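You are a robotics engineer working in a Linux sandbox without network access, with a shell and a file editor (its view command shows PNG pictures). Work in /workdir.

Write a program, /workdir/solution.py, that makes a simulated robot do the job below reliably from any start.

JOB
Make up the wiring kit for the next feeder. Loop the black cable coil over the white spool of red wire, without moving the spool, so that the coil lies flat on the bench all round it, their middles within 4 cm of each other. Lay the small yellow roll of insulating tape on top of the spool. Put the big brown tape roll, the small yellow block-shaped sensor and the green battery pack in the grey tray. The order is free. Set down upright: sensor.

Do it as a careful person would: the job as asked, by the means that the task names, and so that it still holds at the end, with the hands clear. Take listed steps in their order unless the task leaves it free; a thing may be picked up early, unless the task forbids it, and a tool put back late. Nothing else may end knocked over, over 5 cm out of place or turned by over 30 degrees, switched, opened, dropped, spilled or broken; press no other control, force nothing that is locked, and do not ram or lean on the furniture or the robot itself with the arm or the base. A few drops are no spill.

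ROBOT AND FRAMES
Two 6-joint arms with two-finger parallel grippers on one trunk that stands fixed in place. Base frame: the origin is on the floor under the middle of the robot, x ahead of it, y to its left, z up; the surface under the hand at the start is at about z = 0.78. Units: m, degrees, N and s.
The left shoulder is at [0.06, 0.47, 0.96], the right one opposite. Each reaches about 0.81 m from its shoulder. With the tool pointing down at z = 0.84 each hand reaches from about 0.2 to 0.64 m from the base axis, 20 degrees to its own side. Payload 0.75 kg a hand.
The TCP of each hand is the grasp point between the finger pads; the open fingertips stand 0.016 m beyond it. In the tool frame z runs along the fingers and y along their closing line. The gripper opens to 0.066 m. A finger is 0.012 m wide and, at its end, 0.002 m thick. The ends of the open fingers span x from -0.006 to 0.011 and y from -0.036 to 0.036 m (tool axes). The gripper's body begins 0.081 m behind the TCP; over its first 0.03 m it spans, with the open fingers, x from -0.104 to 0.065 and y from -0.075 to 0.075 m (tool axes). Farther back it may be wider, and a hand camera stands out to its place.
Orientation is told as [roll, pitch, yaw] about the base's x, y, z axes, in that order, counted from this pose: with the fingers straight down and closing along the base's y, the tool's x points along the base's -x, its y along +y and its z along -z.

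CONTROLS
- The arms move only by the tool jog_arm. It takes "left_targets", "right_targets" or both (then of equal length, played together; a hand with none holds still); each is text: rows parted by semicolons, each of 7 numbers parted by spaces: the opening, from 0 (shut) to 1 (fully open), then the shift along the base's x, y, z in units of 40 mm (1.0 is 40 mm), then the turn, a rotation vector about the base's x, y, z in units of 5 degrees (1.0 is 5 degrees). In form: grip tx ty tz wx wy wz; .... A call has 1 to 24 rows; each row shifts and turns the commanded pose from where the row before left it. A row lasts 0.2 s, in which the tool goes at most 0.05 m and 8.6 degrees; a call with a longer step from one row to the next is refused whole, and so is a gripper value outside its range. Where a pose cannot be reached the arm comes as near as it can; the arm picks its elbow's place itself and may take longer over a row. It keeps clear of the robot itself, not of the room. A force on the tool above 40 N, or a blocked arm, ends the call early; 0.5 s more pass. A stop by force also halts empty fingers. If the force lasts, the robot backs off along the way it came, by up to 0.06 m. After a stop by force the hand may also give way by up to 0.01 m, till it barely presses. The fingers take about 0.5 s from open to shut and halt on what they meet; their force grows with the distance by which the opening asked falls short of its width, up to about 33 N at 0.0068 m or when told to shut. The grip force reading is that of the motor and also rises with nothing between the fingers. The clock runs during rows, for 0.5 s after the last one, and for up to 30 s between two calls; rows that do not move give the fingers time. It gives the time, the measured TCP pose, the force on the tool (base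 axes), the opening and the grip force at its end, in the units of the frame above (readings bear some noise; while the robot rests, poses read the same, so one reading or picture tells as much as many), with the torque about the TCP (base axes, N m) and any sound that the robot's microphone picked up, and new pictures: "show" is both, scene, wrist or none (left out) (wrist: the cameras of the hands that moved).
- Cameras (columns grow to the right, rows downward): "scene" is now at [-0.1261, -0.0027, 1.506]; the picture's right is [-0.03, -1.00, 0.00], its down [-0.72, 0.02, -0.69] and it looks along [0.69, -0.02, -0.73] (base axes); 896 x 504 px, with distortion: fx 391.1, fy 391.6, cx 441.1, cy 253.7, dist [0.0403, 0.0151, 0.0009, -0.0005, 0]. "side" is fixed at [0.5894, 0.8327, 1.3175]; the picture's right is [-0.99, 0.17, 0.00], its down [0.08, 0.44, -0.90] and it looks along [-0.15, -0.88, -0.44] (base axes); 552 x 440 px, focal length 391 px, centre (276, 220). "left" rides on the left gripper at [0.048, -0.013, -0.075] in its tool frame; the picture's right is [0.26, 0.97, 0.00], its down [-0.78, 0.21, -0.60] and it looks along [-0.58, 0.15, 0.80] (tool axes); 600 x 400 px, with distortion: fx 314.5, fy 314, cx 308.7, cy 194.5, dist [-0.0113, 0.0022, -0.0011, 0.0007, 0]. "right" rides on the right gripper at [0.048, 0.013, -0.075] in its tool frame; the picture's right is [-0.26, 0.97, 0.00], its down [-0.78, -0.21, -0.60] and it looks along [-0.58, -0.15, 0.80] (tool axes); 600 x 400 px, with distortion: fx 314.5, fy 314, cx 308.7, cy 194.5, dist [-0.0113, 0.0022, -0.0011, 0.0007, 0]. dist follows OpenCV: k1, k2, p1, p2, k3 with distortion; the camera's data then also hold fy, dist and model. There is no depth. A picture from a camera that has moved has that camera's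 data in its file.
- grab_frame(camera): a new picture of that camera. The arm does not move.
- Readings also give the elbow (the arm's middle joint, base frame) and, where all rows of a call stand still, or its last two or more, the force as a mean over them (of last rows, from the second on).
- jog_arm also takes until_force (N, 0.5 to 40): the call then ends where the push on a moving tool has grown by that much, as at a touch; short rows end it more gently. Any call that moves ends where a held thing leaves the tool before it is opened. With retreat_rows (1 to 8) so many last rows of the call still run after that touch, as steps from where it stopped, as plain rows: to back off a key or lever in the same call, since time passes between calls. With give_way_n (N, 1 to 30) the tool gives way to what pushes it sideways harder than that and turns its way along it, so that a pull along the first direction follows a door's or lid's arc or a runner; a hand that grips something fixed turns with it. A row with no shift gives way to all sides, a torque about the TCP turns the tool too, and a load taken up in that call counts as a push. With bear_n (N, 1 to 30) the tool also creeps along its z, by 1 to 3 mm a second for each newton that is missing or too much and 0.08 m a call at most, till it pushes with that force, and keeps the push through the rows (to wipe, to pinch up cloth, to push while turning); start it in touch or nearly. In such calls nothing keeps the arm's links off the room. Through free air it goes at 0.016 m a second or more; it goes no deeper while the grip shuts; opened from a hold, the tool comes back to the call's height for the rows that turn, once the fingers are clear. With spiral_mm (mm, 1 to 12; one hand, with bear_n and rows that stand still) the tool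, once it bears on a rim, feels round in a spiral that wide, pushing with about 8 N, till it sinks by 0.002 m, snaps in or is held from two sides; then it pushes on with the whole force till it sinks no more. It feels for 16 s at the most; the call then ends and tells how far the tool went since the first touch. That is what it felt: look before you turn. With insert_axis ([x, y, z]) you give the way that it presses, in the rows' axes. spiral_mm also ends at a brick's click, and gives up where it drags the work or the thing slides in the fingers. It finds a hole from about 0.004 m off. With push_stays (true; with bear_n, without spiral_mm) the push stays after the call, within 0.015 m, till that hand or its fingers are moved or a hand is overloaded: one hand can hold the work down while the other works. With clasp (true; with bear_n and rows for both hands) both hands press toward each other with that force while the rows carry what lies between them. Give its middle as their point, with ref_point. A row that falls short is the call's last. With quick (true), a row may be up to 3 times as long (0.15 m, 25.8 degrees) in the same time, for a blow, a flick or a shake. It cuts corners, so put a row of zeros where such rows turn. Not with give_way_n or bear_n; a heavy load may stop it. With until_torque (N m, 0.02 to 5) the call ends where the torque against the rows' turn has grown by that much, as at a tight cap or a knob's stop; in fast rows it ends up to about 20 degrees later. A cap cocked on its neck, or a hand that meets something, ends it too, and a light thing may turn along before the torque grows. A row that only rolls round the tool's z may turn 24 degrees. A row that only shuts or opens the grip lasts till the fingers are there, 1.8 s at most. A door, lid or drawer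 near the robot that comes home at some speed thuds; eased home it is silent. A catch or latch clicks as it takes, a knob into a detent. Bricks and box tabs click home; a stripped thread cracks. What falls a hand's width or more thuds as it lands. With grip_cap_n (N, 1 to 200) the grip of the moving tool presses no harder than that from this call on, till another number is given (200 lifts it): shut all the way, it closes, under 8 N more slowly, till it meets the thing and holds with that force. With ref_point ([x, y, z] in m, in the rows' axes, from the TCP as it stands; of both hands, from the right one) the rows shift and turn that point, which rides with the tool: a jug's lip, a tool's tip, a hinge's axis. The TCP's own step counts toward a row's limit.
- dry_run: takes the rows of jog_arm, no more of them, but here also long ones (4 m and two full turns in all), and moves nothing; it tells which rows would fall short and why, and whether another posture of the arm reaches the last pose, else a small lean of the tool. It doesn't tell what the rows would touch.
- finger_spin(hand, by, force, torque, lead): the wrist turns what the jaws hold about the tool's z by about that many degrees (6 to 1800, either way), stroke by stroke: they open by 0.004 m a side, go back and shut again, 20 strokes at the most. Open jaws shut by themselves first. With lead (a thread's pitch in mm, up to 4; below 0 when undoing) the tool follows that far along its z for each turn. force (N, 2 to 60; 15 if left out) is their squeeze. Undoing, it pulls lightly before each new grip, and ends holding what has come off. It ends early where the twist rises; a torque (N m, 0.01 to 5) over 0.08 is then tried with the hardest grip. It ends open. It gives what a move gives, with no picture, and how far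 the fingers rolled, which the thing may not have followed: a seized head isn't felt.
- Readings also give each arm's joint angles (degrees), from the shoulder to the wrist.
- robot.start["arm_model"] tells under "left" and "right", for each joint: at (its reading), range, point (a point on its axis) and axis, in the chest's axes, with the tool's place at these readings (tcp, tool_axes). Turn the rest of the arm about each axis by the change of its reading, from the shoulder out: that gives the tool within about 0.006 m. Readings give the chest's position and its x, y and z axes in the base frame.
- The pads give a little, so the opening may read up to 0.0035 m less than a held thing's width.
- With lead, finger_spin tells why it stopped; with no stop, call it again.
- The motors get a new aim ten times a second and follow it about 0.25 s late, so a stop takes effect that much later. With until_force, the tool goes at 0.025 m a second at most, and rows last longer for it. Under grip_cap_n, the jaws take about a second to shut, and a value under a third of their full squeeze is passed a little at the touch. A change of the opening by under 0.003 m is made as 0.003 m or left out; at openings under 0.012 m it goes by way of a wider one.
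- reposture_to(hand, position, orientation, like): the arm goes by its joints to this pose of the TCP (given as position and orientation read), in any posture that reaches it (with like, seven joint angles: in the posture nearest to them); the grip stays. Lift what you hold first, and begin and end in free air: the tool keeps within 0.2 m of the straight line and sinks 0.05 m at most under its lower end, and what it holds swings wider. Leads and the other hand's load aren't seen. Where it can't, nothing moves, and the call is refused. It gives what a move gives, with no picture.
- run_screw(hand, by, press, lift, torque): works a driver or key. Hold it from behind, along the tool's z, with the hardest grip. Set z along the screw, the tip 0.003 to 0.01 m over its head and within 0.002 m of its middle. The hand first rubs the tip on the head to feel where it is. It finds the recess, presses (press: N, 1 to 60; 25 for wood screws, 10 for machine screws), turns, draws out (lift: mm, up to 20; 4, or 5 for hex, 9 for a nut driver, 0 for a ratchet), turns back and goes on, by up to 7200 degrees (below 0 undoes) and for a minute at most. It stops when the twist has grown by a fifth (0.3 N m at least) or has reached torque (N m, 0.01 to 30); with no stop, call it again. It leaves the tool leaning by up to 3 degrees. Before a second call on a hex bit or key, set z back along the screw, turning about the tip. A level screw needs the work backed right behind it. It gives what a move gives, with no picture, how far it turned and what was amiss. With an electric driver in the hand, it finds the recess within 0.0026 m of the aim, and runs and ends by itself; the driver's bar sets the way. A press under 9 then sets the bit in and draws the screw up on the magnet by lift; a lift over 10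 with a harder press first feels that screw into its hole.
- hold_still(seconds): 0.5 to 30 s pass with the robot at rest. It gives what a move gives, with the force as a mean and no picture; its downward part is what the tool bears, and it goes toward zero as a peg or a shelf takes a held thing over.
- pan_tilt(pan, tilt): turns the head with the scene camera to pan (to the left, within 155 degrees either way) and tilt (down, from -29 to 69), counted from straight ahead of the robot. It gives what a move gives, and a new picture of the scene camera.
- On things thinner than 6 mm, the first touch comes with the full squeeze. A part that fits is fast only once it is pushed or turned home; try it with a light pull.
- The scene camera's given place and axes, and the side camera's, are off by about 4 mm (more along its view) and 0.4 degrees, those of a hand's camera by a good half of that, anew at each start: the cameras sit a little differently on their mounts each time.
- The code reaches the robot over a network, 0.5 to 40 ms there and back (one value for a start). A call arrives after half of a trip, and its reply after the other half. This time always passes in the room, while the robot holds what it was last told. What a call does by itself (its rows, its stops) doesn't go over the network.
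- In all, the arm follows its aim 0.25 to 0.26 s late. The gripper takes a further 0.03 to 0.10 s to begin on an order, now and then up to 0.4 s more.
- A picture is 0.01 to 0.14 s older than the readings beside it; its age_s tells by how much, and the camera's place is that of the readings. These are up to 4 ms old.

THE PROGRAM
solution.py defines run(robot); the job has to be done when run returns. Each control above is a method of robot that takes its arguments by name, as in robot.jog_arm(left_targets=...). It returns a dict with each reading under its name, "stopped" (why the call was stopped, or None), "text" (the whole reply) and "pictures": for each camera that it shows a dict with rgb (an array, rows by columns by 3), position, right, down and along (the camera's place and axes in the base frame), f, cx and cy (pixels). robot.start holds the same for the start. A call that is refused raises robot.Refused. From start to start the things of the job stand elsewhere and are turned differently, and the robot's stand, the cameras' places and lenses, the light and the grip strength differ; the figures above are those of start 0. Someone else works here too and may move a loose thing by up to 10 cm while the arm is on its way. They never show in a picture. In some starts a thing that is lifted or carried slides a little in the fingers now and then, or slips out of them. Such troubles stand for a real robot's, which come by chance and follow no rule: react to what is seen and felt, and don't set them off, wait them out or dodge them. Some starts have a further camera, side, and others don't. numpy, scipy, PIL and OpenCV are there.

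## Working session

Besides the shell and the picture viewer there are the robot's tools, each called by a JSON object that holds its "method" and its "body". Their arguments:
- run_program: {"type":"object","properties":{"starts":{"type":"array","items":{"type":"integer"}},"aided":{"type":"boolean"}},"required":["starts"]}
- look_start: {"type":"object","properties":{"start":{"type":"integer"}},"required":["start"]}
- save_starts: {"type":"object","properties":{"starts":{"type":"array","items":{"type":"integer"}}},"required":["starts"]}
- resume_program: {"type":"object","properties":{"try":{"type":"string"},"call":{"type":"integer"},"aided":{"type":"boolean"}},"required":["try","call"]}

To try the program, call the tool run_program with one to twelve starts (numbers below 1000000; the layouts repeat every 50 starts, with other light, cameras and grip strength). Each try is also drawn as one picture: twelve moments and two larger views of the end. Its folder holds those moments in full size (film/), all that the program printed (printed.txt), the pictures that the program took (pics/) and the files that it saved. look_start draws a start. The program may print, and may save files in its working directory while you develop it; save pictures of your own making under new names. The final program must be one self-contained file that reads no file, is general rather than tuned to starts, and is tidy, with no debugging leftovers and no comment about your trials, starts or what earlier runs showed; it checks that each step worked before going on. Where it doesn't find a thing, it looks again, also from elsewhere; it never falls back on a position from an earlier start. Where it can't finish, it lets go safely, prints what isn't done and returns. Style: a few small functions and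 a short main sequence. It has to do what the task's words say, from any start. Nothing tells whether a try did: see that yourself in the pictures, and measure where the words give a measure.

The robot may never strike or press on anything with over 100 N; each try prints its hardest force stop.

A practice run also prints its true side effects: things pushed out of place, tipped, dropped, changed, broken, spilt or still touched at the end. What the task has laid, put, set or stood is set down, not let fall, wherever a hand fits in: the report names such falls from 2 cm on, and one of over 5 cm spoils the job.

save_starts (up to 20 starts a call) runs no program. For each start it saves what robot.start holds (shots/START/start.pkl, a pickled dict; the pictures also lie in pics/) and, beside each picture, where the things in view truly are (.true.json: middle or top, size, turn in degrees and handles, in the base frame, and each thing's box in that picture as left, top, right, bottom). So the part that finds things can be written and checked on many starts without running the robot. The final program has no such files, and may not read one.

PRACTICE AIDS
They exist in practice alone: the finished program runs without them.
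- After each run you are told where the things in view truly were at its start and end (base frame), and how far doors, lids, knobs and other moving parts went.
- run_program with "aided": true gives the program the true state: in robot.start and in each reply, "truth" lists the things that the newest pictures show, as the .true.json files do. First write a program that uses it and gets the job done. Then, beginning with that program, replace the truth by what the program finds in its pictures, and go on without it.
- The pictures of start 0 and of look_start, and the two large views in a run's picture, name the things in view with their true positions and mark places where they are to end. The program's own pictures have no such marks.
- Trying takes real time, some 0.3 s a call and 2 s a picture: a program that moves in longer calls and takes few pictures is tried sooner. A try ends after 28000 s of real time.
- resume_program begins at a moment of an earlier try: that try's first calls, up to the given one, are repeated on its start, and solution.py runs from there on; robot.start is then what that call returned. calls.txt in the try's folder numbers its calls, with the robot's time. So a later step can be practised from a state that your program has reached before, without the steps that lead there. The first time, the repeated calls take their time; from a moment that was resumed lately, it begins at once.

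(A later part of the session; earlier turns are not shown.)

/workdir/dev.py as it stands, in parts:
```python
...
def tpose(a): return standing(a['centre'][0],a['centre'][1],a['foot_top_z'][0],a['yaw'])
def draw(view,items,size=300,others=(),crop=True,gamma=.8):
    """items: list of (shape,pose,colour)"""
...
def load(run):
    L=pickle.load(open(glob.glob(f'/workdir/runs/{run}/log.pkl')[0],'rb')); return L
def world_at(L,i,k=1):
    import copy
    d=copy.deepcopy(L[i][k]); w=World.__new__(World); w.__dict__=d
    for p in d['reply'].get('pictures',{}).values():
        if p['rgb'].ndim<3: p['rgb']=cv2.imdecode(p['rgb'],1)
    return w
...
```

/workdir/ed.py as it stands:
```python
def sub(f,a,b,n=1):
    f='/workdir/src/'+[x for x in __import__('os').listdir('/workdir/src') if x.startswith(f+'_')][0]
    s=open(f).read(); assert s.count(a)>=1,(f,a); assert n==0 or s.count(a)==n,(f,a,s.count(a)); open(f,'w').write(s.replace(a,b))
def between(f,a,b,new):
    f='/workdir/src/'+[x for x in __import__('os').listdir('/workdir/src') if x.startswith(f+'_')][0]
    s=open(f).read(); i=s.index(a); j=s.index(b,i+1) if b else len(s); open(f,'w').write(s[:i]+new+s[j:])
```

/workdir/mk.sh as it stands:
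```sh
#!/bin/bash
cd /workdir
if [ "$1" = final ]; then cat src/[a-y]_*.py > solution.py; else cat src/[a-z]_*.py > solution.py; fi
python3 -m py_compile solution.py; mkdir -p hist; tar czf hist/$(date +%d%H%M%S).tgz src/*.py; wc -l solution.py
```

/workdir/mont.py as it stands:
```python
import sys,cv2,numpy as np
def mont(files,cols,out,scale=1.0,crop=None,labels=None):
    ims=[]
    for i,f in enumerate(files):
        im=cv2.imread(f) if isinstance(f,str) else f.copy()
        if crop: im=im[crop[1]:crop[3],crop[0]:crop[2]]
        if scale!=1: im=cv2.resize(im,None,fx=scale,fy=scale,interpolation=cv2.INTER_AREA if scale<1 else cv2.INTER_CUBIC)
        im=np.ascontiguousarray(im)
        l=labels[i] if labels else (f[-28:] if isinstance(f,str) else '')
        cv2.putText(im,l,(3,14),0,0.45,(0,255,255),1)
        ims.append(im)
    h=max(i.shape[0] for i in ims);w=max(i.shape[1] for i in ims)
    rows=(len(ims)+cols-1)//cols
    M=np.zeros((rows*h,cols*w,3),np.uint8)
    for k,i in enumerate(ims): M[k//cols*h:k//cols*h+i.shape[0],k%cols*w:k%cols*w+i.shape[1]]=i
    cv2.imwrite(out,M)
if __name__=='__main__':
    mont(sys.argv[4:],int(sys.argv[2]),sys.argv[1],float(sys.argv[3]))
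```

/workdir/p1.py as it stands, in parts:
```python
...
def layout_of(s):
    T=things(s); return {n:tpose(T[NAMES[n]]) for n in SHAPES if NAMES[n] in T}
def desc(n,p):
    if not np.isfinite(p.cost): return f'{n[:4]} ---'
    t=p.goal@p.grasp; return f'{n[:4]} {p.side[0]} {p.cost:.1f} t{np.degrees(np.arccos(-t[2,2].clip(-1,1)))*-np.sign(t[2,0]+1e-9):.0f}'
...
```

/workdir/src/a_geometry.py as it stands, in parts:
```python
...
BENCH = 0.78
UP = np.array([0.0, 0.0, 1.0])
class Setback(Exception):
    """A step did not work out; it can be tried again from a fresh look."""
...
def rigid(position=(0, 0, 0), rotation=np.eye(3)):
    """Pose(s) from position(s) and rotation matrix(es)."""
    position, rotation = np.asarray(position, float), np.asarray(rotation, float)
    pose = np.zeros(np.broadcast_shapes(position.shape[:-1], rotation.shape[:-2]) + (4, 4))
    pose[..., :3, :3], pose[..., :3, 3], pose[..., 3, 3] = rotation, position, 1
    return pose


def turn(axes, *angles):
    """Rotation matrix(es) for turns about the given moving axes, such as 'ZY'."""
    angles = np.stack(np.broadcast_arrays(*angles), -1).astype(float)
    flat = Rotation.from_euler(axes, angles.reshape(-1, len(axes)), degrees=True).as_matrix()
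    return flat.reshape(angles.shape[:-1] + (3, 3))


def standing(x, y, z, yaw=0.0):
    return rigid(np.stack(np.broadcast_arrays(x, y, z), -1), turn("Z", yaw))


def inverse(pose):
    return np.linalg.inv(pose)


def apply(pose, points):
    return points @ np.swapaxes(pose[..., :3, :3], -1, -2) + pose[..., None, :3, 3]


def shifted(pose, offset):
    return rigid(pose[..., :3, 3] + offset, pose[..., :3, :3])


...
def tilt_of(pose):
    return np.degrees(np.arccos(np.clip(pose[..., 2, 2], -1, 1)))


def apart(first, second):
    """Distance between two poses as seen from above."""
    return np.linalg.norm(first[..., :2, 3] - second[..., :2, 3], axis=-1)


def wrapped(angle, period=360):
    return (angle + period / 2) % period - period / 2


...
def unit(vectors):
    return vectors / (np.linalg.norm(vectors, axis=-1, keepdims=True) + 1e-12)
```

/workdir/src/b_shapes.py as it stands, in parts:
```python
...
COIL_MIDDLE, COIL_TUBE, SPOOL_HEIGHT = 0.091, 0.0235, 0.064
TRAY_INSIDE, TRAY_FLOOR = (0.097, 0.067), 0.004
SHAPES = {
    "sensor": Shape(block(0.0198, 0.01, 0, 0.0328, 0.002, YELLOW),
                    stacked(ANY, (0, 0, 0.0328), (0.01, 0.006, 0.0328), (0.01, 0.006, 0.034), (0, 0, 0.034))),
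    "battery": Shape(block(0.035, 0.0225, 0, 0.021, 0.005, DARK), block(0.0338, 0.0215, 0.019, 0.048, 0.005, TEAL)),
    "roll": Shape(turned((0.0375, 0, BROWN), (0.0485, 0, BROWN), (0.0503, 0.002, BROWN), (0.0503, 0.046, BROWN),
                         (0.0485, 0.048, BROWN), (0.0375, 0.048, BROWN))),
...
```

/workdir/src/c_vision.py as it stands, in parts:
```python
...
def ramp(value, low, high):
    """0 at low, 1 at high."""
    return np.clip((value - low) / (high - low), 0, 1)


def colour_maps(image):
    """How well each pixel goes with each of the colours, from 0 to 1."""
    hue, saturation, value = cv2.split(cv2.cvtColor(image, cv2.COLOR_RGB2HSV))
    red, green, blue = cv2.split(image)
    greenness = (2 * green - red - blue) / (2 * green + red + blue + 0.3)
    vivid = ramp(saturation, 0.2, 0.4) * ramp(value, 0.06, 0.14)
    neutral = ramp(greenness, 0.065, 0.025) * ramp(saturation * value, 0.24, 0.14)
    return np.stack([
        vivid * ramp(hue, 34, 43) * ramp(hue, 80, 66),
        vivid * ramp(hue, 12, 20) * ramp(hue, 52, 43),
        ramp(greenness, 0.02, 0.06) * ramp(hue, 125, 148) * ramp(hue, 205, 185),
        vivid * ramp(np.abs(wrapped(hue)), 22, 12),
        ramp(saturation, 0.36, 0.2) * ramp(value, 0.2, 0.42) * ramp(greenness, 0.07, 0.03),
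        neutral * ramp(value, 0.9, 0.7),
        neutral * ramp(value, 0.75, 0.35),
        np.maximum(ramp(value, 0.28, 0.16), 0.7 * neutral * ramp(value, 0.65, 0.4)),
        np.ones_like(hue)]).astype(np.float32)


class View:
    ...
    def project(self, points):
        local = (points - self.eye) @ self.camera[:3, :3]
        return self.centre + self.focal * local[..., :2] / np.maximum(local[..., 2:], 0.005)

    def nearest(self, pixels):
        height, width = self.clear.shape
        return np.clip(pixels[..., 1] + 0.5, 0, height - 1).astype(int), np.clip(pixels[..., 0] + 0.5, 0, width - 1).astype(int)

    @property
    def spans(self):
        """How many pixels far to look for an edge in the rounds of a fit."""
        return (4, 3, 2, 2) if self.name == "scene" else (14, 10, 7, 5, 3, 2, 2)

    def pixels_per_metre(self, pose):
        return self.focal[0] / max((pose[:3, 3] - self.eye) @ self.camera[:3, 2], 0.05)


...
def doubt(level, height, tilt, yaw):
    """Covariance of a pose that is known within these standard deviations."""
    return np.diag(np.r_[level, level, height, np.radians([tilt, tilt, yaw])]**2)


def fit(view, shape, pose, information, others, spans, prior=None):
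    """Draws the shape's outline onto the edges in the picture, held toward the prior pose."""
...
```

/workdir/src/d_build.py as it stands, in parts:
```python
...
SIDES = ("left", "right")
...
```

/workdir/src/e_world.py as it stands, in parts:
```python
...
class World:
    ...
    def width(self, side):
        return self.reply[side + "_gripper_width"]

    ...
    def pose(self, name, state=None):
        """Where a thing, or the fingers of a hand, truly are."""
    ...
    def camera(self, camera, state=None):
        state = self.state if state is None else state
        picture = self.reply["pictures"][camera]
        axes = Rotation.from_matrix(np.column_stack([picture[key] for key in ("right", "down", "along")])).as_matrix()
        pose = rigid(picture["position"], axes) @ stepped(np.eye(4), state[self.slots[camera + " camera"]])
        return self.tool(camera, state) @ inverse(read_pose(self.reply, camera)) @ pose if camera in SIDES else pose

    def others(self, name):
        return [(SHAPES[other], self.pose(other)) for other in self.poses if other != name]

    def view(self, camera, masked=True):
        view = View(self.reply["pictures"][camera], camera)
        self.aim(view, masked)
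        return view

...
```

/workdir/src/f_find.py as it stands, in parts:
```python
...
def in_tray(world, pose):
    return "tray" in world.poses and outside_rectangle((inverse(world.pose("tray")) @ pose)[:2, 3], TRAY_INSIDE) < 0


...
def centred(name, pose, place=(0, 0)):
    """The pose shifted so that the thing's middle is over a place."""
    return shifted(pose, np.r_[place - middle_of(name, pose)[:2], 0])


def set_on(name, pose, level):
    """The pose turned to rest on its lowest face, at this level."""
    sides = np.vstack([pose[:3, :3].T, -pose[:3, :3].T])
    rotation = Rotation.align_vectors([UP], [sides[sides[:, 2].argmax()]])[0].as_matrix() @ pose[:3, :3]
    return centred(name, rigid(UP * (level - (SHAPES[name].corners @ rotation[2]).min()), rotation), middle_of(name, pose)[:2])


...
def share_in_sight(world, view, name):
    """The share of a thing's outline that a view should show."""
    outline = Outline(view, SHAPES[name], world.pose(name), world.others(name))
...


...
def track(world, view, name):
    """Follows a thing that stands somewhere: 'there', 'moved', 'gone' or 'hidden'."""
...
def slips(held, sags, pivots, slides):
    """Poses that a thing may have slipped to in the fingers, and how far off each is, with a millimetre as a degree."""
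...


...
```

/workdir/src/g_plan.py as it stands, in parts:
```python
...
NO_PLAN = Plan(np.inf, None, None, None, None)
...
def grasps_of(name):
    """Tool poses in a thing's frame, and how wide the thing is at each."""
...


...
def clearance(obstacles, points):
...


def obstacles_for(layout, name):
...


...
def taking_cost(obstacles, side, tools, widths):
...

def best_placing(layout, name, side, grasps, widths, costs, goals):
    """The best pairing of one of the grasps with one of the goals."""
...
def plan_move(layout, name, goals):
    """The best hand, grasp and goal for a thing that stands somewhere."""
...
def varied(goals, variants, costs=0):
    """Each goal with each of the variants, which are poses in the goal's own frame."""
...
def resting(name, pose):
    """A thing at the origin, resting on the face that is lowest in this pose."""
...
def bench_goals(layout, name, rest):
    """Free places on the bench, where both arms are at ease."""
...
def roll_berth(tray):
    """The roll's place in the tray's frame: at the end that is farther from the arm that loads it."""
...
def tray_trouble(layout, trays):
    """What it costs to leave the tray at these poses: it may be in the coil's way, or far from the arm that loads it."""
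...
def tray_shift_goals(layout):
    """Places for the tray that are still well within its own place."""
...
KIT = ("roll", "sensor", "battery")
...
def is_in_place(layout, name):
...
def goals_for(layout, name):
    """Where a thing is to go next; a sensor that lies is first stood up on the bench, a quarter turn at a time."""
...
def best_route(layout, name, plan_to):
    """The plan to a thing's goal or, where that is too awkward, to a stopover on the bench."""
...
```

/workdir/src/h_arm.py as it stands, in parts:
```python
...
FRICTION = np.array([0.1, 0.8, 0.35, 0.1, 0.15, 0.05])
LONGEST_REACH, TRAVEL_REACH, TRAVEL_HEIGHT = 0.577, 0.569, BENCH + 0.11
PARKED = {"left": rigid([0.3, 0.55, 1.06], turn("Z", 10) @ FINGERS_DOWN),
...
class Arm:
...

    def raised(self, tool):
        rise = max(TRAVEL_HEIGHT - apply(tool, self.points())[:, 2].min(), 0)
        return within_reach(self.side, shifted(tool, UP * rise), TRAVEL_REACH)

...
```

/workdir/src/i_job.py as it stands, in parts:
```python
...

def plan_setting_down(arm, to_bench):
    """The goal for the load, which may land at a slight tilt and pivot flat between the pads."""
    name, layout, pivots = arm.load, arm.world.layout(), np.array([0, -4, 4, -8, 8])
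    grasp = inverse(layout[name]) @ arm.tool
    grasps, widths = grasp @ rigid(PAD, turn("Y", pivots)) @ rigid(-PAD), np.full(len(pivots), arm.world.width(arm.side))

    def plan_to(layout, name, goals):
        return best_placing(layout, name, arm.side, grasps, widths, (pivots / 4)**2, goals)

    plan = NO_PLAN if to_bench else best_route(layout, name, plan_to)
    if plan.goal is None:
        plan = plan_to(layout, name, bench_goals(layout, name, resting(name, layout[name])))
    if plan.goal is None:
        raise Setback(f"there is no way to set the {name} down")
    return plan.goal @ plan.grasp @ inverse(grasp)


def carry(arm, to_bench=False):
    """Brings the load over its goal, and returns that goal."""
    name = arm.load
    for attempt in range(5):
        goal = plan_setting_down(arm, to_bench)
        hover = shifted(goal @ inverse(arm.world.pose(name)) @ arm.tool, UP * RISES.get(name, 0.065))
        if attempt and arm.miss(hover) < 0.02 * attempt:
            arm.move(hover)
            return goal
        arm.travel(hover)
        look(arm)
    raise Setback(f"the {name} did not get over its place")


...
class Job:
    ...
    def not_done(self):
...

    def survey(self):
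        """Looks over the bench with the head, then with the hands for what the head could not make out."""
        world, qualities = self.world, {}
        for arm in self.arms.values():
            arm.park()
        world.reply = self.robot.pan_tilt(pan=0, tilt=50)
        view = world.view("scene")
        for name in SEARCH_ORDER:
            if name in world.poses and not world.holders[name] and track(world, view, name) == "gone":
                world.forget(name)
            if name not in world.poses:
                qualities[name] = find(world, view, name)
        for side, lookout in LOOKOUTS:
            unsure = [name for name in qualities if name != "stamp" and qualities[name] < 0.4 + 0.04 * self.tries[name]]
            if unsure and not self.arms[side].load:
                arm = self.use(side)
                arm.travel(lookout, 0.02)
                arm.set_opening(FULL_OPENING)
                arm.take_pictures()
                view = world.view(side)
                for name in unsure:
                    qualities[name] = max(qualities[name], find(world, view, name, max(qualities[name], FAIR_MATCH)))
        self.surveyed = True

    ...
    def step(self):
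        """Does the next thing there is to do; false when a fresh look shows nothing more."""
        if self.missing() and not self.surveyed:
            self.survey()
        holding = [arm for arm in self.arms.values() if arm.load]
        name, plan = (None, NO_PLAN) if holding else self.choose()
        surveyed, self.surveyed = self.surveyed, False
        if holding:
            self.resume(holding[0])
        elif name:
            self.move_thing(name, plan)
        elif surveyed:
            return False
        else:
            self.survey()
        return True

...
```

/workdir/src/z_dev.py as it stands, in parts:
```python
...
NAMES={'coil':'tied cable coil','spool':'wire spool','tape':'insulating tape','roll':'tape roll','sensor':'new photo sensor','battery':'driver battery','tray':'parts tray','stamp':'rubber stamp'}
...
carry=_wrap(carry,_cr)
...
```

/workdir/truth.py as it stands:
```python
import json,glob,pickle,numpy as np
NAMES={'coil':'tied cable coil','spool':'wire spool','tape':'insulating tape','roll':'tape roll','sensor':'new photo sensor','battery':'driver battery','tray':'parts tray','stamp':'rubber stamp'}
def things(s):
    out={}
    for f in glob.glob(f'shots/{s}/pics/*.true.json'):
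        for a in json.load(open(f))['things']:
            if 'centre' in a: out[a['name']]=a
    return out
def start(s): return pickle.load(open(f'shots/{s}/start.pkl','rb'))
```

View /workdir/v/a.png

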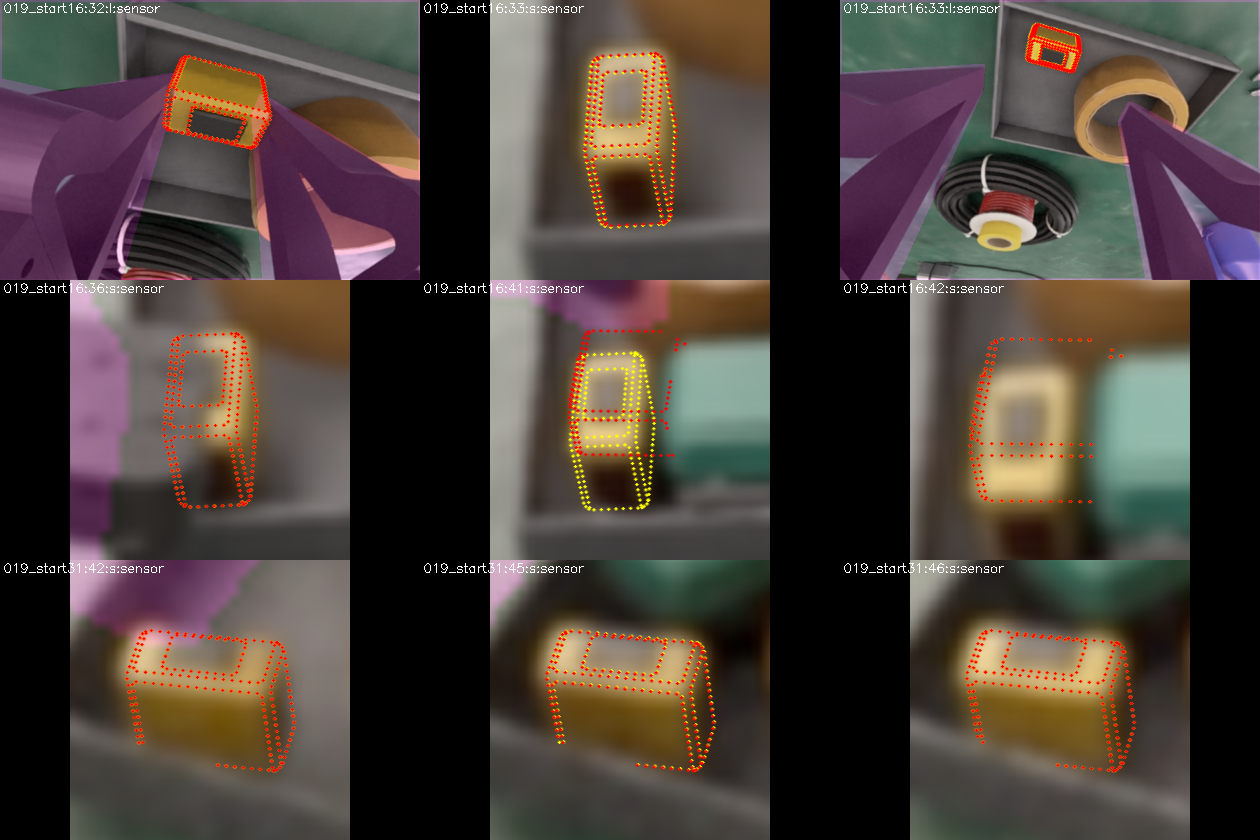

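```bash
cd /workdir; export OMP_NUM_THREADS=1; cat > t26.py <<'E'
from dev import *
import os
ims=[]; S=[]
for d in sorted(glob.glob('runs/01[59]_*')):
    L=load(d[5:]); got=0
    for i in range(1,len(L)):
        r=L[i][1]['reply']
        if 'sensor' not in L[i][0]['poses']: continue
        a=[t for t in r.get('truth',[]) if t['name']==NAMES['sensor'] and 'centre' in t]
        if not a: continue
        if i%3==0 or L[i][0]['holders'].get('sensor'): S.append((d[5:],i,L[i]))
        if got>=1 or 'left' not in r['pictures'] or L[i][1]['holders'].get('sensor'): continue
        w=world_at(L,i,1)
        if 'sensor' not in w.poses: continue
        e=w.camera('left')[:3,3]-w.pose('sensor')[:3,3]; c=unit(e)@tpose(a[0])[:3,0]
        if np.linalg.norm(e)<.22 and abs(c)>.35:
            v=w.view('left')
            if share_in_sight(w,v,'sensor')>.8:
                im=draw(v,[(SHAPES['sensor'],w.pose('sensor'),(0,0,255))],200); 
                px=v.project(apply(w.pose('sensor'),SHAPES['sensor'].corners)); cc=(px.min(0)+px.max(0))/2; h=np.ptp(px,axis=0).max()*.65
                im=cv2.resize(cv2.getRectSubPix(v.image[:,:,::-1].copy(),(int(2*h),)*2,tuple(cc)),(200,200)); im=(im.clip(0,1)**.7*255).astype('uint8')
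                cv2.putText(im,f'{c:.1f}',(3,12),0,.45,(255,255,255)); ims.append(im); got+=1
ims=ims[:12]; ims+=[ims[0]*0]*(-len(ims)%6); cv2.imwrite('v/a.png',np.vstack([np.hstack(ims[k:k+6]) for k in range(0,len(ims),6)]))
pickle.dump(S,open('sensorset.pkl','wb')); print(len(S))
E
python3 t26.py
```

```text
411
```

View /workdir/v/a.png

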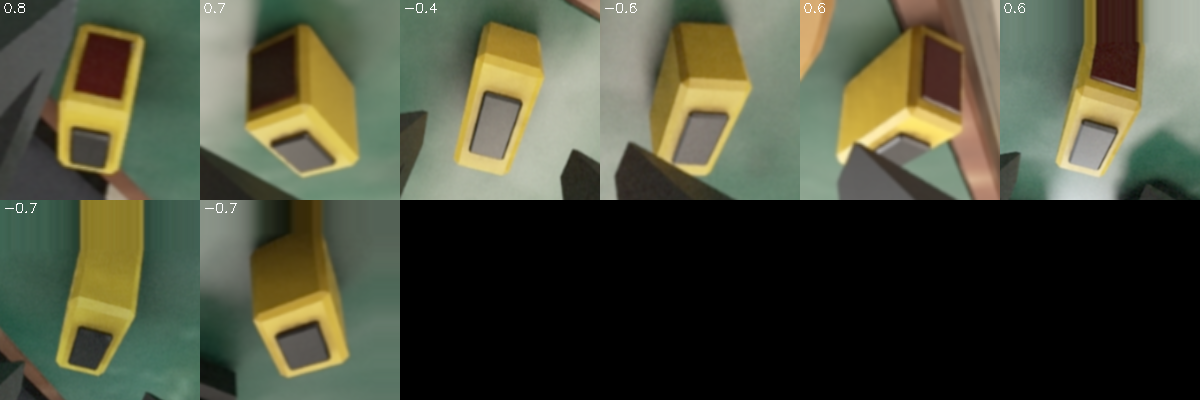

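```bash
cd /workdir; export OMP_NUM_THREADS=1; cat > t27.py <<'E'
import dev,os
from dev import *
from multiprocessing import Pool
exec(os.environ.get('X',''),dev.__dict__)
S=pickle.load(open('sensorset.pkl','rb'))[::2]
def one(k):
    run,i,pair=S[k]; w=world_at([pair],0,1); out=[]
    if 'sensor' not in w.poses or tilt_of(w.pose('sensor'))>40: return out
    for cam in w.reply['pictures']:
        if cam=='side': continue
        v=w.view(cam); p=w.pose('sensor')
        if cam!='scene' and np.linalg.norm(p[:3,3]-v.eye)>.3 or dev.share_in_sight(w,v,'sensor')<.5: continue
        s=dev.fit(v,dev.SHAPES['sensor'],p,inverse(doubt(.003,.001,.5,3)),w.others('sensor'),(3,2,2))
        s2=dev.fit(v,dev.SHAPES['sensor'],p@standing(.012,0,0,60),inverse(doubt(.003,.001,.5,3)),w.others('sensor'),(3,2,2))
        out.append((cam=='scene',bool(in_tray(w,p)),s.match,s2.match))
    return out
if __name__=='__main__':
    with Pool(2) as P: R=np.array([r for o in P.map(one,range(len(S))) for r in o])
    for a in (1,0):
        for b in (0,1):
            m=R[(R[:,0]==a)&(R[:,1]==b)]; print(' ','scene' if a else 'hand','tray' if b else 'bench',len(m),np.percentile(m[:,2],[3,15,50]).round(2),'wrong',np.percentile(m[:,3],[50,90]).round(2),end=';')
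    print()
E
python3 t27.py
X="
_cm=colour_maps
def colour_maps(im):
    m=_cm(im); h,s,v=cv2.split(cv2.cvtColor(im,cv2.COLOR_RGB2HSV)); m[0]=np.maximum(m[0],ramp(s,.15,.3)*ramp(np.abs(wrapped(h-15)),40,30)*ramp(v,.4,.25)); return m
" python3 t27.py
X="
_a=Outline.agreement
Outline.agreement=lambda s,v,p,r:_a(s,v,p,1.3 if r==2 and v.name=='scene' else r)
" python3 t27.py
X="
_cm=colour_maps
def colour_maps(im):
    m=_cm(im); h,s,v=cv2.split(cv2.cvtColor(im,cv2.COLOR_RGB2HSV)); m[0]=ramp(s, 0.14, 0.3) * ramp(v, 0.06, 0.14)*ramp(h,30,40)*ramp(h,80,66); return m
" python3 t27.py
```

```text
  scene bench 99 [0.36 0.39 0.51] wrong [0.18 0.25];  scene tray 28 [0.12 0.22 0.45] wrong [0.17 0.26];  hand bench 23 [0.39 0.51 0.74] wrong [0.06 0.08];  hand tray 59 [0.21 0.28 0.42] wrong [0.02 0.06];
  scene bench 99 [0.48 0.5  0.63] wrong [0.17 0.23];  scene tray 28 [0.41 0.5  0.57] wrong [0.28 0.4 ];  hand bench 23 [0.42 0.54 0.71] wrong [0.07 0.09];  hand tray 59 [0.29 0.37 0.46] wrong [0.04 0.1 ];
  scene bench 99 [0.36 0.38 0.5 ] wrong [0.17 0.23];  scene tray 28 [0.11 0.22 0.43] wrong [0.16 0.27];  hand bench 23 [0.39 0.51 0.74] wrong [0.06 0.08];  hand tray 59 [0.21 0.28 0.42] wrong [0.02 0.06];
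  scene bench 99 [0.48 0.53 0.55] wrong [0.21 0.26];  scene tray 28 [0.34 0.47 0.6 ] wrong [0.27 0.36];  hand bench 23 [0.51 0.57 0.7 ] wrong [0.07 0.09];  hand tray 59 [0.44 0.45 0.57] wrong [0.04 0.08];
```

```bash
cd /workdir; export OMP_NUM_THREADS=1; cat t21.py; cat > e1.py <<'E'
from ed import *
sub('c','''        vivid * ramp(hue, 34, 43) * ramp(hue, 80, 66),
''','''        np.maximum(vivid * ramp(hue, 31, 40) * ramp(hue, 80, 66), 0.7 * red_hue * ramp(saturation, 0.15, 0.3) * ramp(value, 0.36, 0.24)),
''')
sub('c','''        vivid * ramp(np.abs(wrapped(hue)), 22, 12),
''','''        vivid * red_hue,
''')
sub('c','''    vivid = ramp(saturation, 0.2, 0.4) * ramp(value, 0.06, 0.14)
''','''    vivid = ramp(saturation, 0.16, 0.34) * ramp(value, 0.06, 0.14)
    red_hue = ramp(np.abs(wrapped(hue - 5)), 28, 16)
''')
sub('c','"""How well each pixel goes with each of the colours, from 0 to 1."""','"""How well each pixel goes with each of the colours, from 0 to 1; the sensor\'s dark red lens passes for yellow."""')
E
time python3 t21.py; python3 e1.py; python3 t27.py; python3 t21.py
```

```text
from dev import *
import sys,os
from multiprocessing import Pool
exec(os.environ.get('X',''))
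def one(s):
    w=World(start(s)); T=things(s); v=w.view('scene'); out={}
    for n in SEARCH_ORDER:
        q=find(w,v,n); a=T.get(NAMES[n])
        out[n]=(q,(np.linalg.norm(middle_of(n,w.pose(n))[:2]-a['centre'][:2]) if a else 0) if n in w.poses else 9,tilt_of(w.pose(n)) if n in w.poses else 0)
    return out
t=time.time()
with Pool(2) as P: R=P.map(one,range(40))
for n in SEARCH_ORDER: print(n,np.percentile([r[n][0] for r in R],[0,10,50]).round(2),[(s,np.round(r[n],2).tolist()) for s,r in enumerate(R) if r[n][1]>.02 or r[n][2]>5])
print((time.time()-t)/20)
spool [0.17 0.3  0.62] [(4, [0.3, 9.0, 0.0]), (7, [0.23, 9.0, 0.0]), (8, [0.18, 9.0, 0.0]), (16, [0.3, 9.0, 0.0]), (26, [0.17, 9.0, 0.0])]
coil [0.6  0.67 0.73] []
roll [0.52 0.64 0.75] []
tape [0.59 0.65 0.7 ] []
tray [0.29 0.47 0.55] [(14, [0.29, 9.0, 0.0])]
stamp [0.64 0.68 0.76] []
battery [0.44 0.47 0.58] []
sensor [0.41 0.46 0.56] []
9.854638540744782
  scene bench 99 [0.47 0.5  0.61] wrong [0.2  0.25];  scene tray 28 [0.36 0.48 0.59] wrong [0.28 0.35];  hand bench 23 [0.51 0.58 0.73] wrong [0.07 0.09];  hand tray 59 [0.43 0.45 0.57] wrong [0.04 0.09];
spool [0.17 0.3  0.62] [(4, [0.3, 9.0, 0.0]), (7, [0.23, 9.0, 0.0]), (8, [0.18, 9.0, 0.0]), (16, [0.3, 9.0, 0.0]), (26, [0.17, 9.0, 0.0])]
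coil [0.6  0.67 0.73] []
roll [0.66 0.72 0.79] []
tape [0.61 0.65 0.7 ] []
tray [0.29 0.48 0.56] [(14, [0.29, 9.0, 0.0])]
stamp [0.69 0.73 0.8 ] []
battery [0.44 0.48 0.58] []
sensor [0.5  0.56 0.64] []
9.65631890296936
real	3m17.579s
user	6m29.560s
sys	0m0.785s
```

```bash
cd /workdir; export OMP_NUM_THREADS=1; cat > e1.py <<'E'
from ed import *
between('i','def plan_setting_down(','def carry(','''def plan_setting_down(arm, to_bench):
    """The goal for the load, which may land at a tilt and settle flat between the pads: a slight one, or any on the bench."""
    name, layout = arm.load, arm.world.layout()
    held = inverse(arm.tool) @ layout[name]

    def plan_to(layout, name, goals, angles=np.arange(-8, 9, 4)):
        settled, sizes = slips(held, angles if name == "coil" else 0, angles, 0)
        widths = np.full(len(sizes), arm.world.width(arm.side))
        return best_placing(layout, name, arm.side, inverse(settled), widths, (sizes * 2 / angles.max())**2, goals)

    plan = NO_PLAN if to_bench else best_route(layout, name, plan_to)
    if plan.goal is None:
        plan = plan_to(layout, name, bench_goals(layout, name, resting(name, layout[name])), np.arange(-40, 41, 10))
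    if plan.goal is None:
        raise Setback(f"there is no way to set the {name} down")
    return plan.goal @ plan.grasp @ held


''')
sub('h','''    def raised(self, tool):
        rise = max(TRAVEL_HEIGHT - apply''','''    @property
    def travel_height(self):
        """The lowest that any part may pass over the bench; the coil may yet sag."""
        return BENCH + (0.135 if self.load == "coil" else 0.11)

    def raised(self, tool):
        rise = max(self.travel_height - apply''')
sub('h','''                                  TRAVEL_HEIGHT - apply''','''                                  self.travel_height - apply''')
sub('h','LONGEST_REACH, TRAVEL_REACH, TRAVEL_HEIGHT = 0.577, 0.569, BENCH + 0.11','LONGEST_REACH, TRAVEL_REACH = 0.577, 0.569')
sub('i','''    def survey(self):
        """Looks over the bench with the head, then with the hands for what the head could not make out."""
''','''    def survey(self, doubted=()):
        """Looks over the bench with the head, then with the hands for what is doubted or was not made out."""
''')
sub('i','''            if name in world.poses and not world.holders[name] and track(world, view, name) == "gone":
''','''            if name in world.poses and not world.holders[name] and (name in doubted or track(world, view, name) == "gone"):
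''')
sub('i','''            unsure = [name for name in qualities if name != "stamp" and qualities[name] < 0.4 + 0.04 * self.tries[name]]
''','''            unsure = [name for name in qualities if name != "stamp"
                      and qualities[name] < (0.6 if name in doubted else 0.4 + 0.04 * self.tries[name])]
''')
sub('i','''        else:
            self.survey()
        return True''','''        else:
            self.survey(self.not_done())
        return True''')
E
python3 e1.py; grep -n TRAVEL_HEIGHT src/*; cat > t28.py <<'E'
from p1 import *
L=load('018_start24'); w=world_at(L,38,1); lay=w.layout(); print({k:v[:2,3].round(2).tolist() for k,v in lay.items()}); print(lay['sensor'].round(2))
g=goals_for(lay,'sensor'); print(len(g.costs)); grasps,widths=grasps_of('sensor')
for side in SIDES:
    c=taking_cost(obstacles_for(lay,'sensor'),side,lay['sensor']@grasps,widths); print(side,np.isfinite(c).sum(), np.round(180-tilt_of((lay['sensor']@grasps)[np.isfinite(c)])).tolist()[:80])
print(desc('sensor',plan_move(lay,'sensor',g)))
E
python3 t28.py
```

```text
{'spool': [0.45, -0.04], 'tray': [0.56, 0.2], 'stamp': [0.45, 0.5], 'battery': [0.31, 0.38], 'tape': [0.45, -0.04], 'coil': [0.45, -0.04], 'roll': [0.52, 0.19], 'sensor': [0.43, 0.32]}
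[[-0.17  0.   -0.99  0.43]
 [ 0.99  0.   -0.17  0.32]
 [-0.   -1.   -0.    0.79]
 [ 0.    0.    0.    1.  ]]
600
left 50 [30.0, 23.0, 15.0, 8.0, 8.0, 0.0, 0.0, 7.0, 7.0, 15.0, 22.0, 30.0, 37.0, 30.0, 22.0, 15.0, 7.0, 7.0, 0.0, 0.0, 8.0, 8.0, 15.0, 23.0, 30.0, 0.0, 0.0, 0.0, 0.0, 8.0, 8.0, 7.0, 7.0, 15.0, 15.0, 23.0, 22.0, 30.0, 45.0, 38.0, 30.0, 30.0, 22.0, 23.0, 15.0, 15.0, 7.0, 7.0, 8.0, 8.0]
right 0 []
sens ---
```

```bash
cd /workdir; export OMP_NUM_THREADS=1; cat > t29.py <<'E'
from p1 import *
def one(s):
    rng=np.random.default_rng(s); w=layout_of(s%40)
    if 'tray' not in w: return ''
    if tray_trouble(w,w['tray'])>1.5: w['tray']=plan_move(w,'tray',tray_shift_goals(w)).goal
    w['tape']=shifted(w['spool'],UP*SPOOL_HEIGHT); w['coil']=w['spool']; w['roll']=w['tray']@roll_berth(w['tray'])
    intray=s%4==0
    for _ in range(200):
        k=rng.choice(5,p=[.33,.33,.12,.12,.1]); R=turn('Z',rng.uniform(0,360))@turn('XY',[90,-90,0,0,180][k],[0,0,90,-90,0][k])
        c=(w['tray']@standing(*rng.uniform(-1,1,2)*[.08,.05],0))[:2,3] if intray else w['sensor'][:2,3]+rng.normal(size=2)*.04
        p=centred('sensor',set_on('sensor',rigid(rotation=R),BENCH+TRAY_FLOOR*intray),c)
        if c[0]>.2 and clearance(obstacles_for(w,'sensor'),apply(p,SHAPES['sensor'].points))>.003: break
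    w['sensor']=p; out=[]
    for i in range(5):
        p=best_route(w,'sensor',plan_move); out.append(desc('',p))
        if p.goal is None: break
        w['sensor']=set_on('sensor',p.goal,BENCH+TRAY_FLOOR*(apart(p.goal,w['tray'])<.1))
        if is_in_place(w,'sensor'): break
    return f"{s}{'T'*intray} k{k} {'OK' if is_in_place(w,'sensor') else 'FAIL '+str(c.round(2))}"+''.join(out)
with Pool(2) as P: R=[r for r in P.map(one,range(40)) if r]
print(sum('OK' in r for r in R),len(R)); print(' | '.join(R))
E
cat > e1.py <<'E'
from ed import *
between('g','def goals_for(','    if name in KIT:','''def goals_for(layout, name):
    """Where a thing is to go next; a sensor that lies is first stood up on the bench, a quarter turn at a time."""
    if name == "sensor" and tilt_of(layout[name]) > 60:
        goals = bench_goals(layout, name, resting(name, rigid(rotation=turn("X", 90 * (tilt_of(layout[name]) > 135)))))
        leans = np.array([[0, 16, -16, 0, 0], [0, 0, 0, 16, -16]])
        return varied(goals, rigid(UP * 0.004 * leans.any(0)[:, None], turn("XY", *leans)), leans.any(0))
''')
E
time python3 t29.py | fold -w 250; python3 e1.py;  time python3 t29.py | fold -w 250
```

```text
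Traceback (most recent call last):
  File "/workdir/t29.py", line 20, in <module>
    with Pool(2) as P: R=[r for r in P.map(one,range(40)) if r]
         ^^^^
NameError: name 'Pool' is not defined. Did you mean: 'bool'?

real	0m0.428s
user	0m0.379s
sys	0m0.052s
Traceback (most recent call last):
  File "/workdir/t29.py", line 20, in <module>
    with Pool(2) as P: R=[r for r in P.map(one,range(40)) if r]
         ^^^^
NameError: name 'Pool' is not defined. Did you mean: 'bool'?

real	0m0.411s
user	0m0.354s
sys	0m0.060s
```

```bash
cd /workdir; export OMP_NUM_THREADS=1; sed -i '1a from multiprocessing import Pool' t29.py; time python3 t29.py | fold -w 250
```

```text
36 39
0T k3 OK l 11.5 t45 l 3.3 t51 l 0.6 t15 | 1 k1 OK l 5.6 t51 l 0.3 t-0 | 2 k0 OK l 3.4 t44 l 0.9 t15 | 3 k0 OK l 4.5 t-37 l 6.3 t38 | 4T k4 OK l 9.4 t23 l 5.6 t-38 l 3.2 t44 l 0.5 t15 | 5 k3 OK l 5.2 t51 l 0.4 t15 | 6 k2 OK l 3.5 t51 l 0.7 t15 | 7 k1 
OK l 5.8 t59 l 1.2 t15 | 8T k0 OK l 7.1 t15 l 3.2 t51 l 0.2 t8 | 9 k3 OK l 6.9 t-15 l 3.4 t-29 l 1.0 t23 | 10 k4 OK l 5.8 t52 l 5.7 t59 l 2.1 t23 | 11 k0 OK l 5.7 t59 l 0.9 t23 | 12T k0 OK l 10.6 t38 r 3.2 t44 l 0.8 t23 | 13 k3 OK l 6.2 t-0 l 3.2 t-2
9 l 0.2 t8 | 15 k2 OK l 3.6 t44 l 1.1 t-0 | 16T k1 FAIL [0.53 0.1 ] --- | 17 k3 OK l 3.3 t-29 l 0.3 t8 | 18 k1 OK l 3.4 t51 l 0.9 t8 | 19 k1 OK l 3.5 t-37 l 0.3 t8 | 20T k2 OK l 7.6 t8 l 3.2 t44 l 0.8 t-7 | 21 k3 OK l 3.7 t51 l 0.3 t-0 | 22 k1 OK l 5
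.9 t59 l 0.9 t23 | 23 k2 OK l 5.5 t-36 l 0.2 t-0 | 24T k2 FAIL [0.6  0.19] --- | 25 k0 OK l 3.4 t44 l 0.2 t-0 | 26 k1 OK l 5.7 t44 l 0.1 t-0 | 27 k2 OK l 3.6 t51 l 1.2 t-15 | 28T k3 OK l 11.4 t-15 l 3.2 t-29 l 0.2 t8 | 29 k0 OK l 3.3 t51 l 2.0 t30 | 
30 k0 OK l 3.5 t51 l 0.4 t8 | 31 k4 OK l 8.8 t8 l 5.6 t-38 l 3.8 t-37 l 1.2 t23 | 32T k3 FAIL [0.61 0.05] --- | 33 k1 OK l 3.5 t44 l 1.2 t15 | 34 k0 OK l 3.3 t44 l 0.7 t15 | 35 k1 OK l 4.0 t-37 l 0.1 t-0 | 36T k0 OK l 7.4 t51 l 0.2 t-0 | 37 k2 OK l 7
.4 t-23 l 3.4 t-29 l 1.6 t22 | 38 k1 OK l 5.6 t-0 l 3.2 t51 l 1.5 t23 | 39 k1 OK l 3.4 t44 l 0.5 t15
real	2m2.330s
user	3m28.167s
sys	0m14.228s
```

```bash
cd /workdir; ./mk.sh
```

```text
1659 solution.py
```

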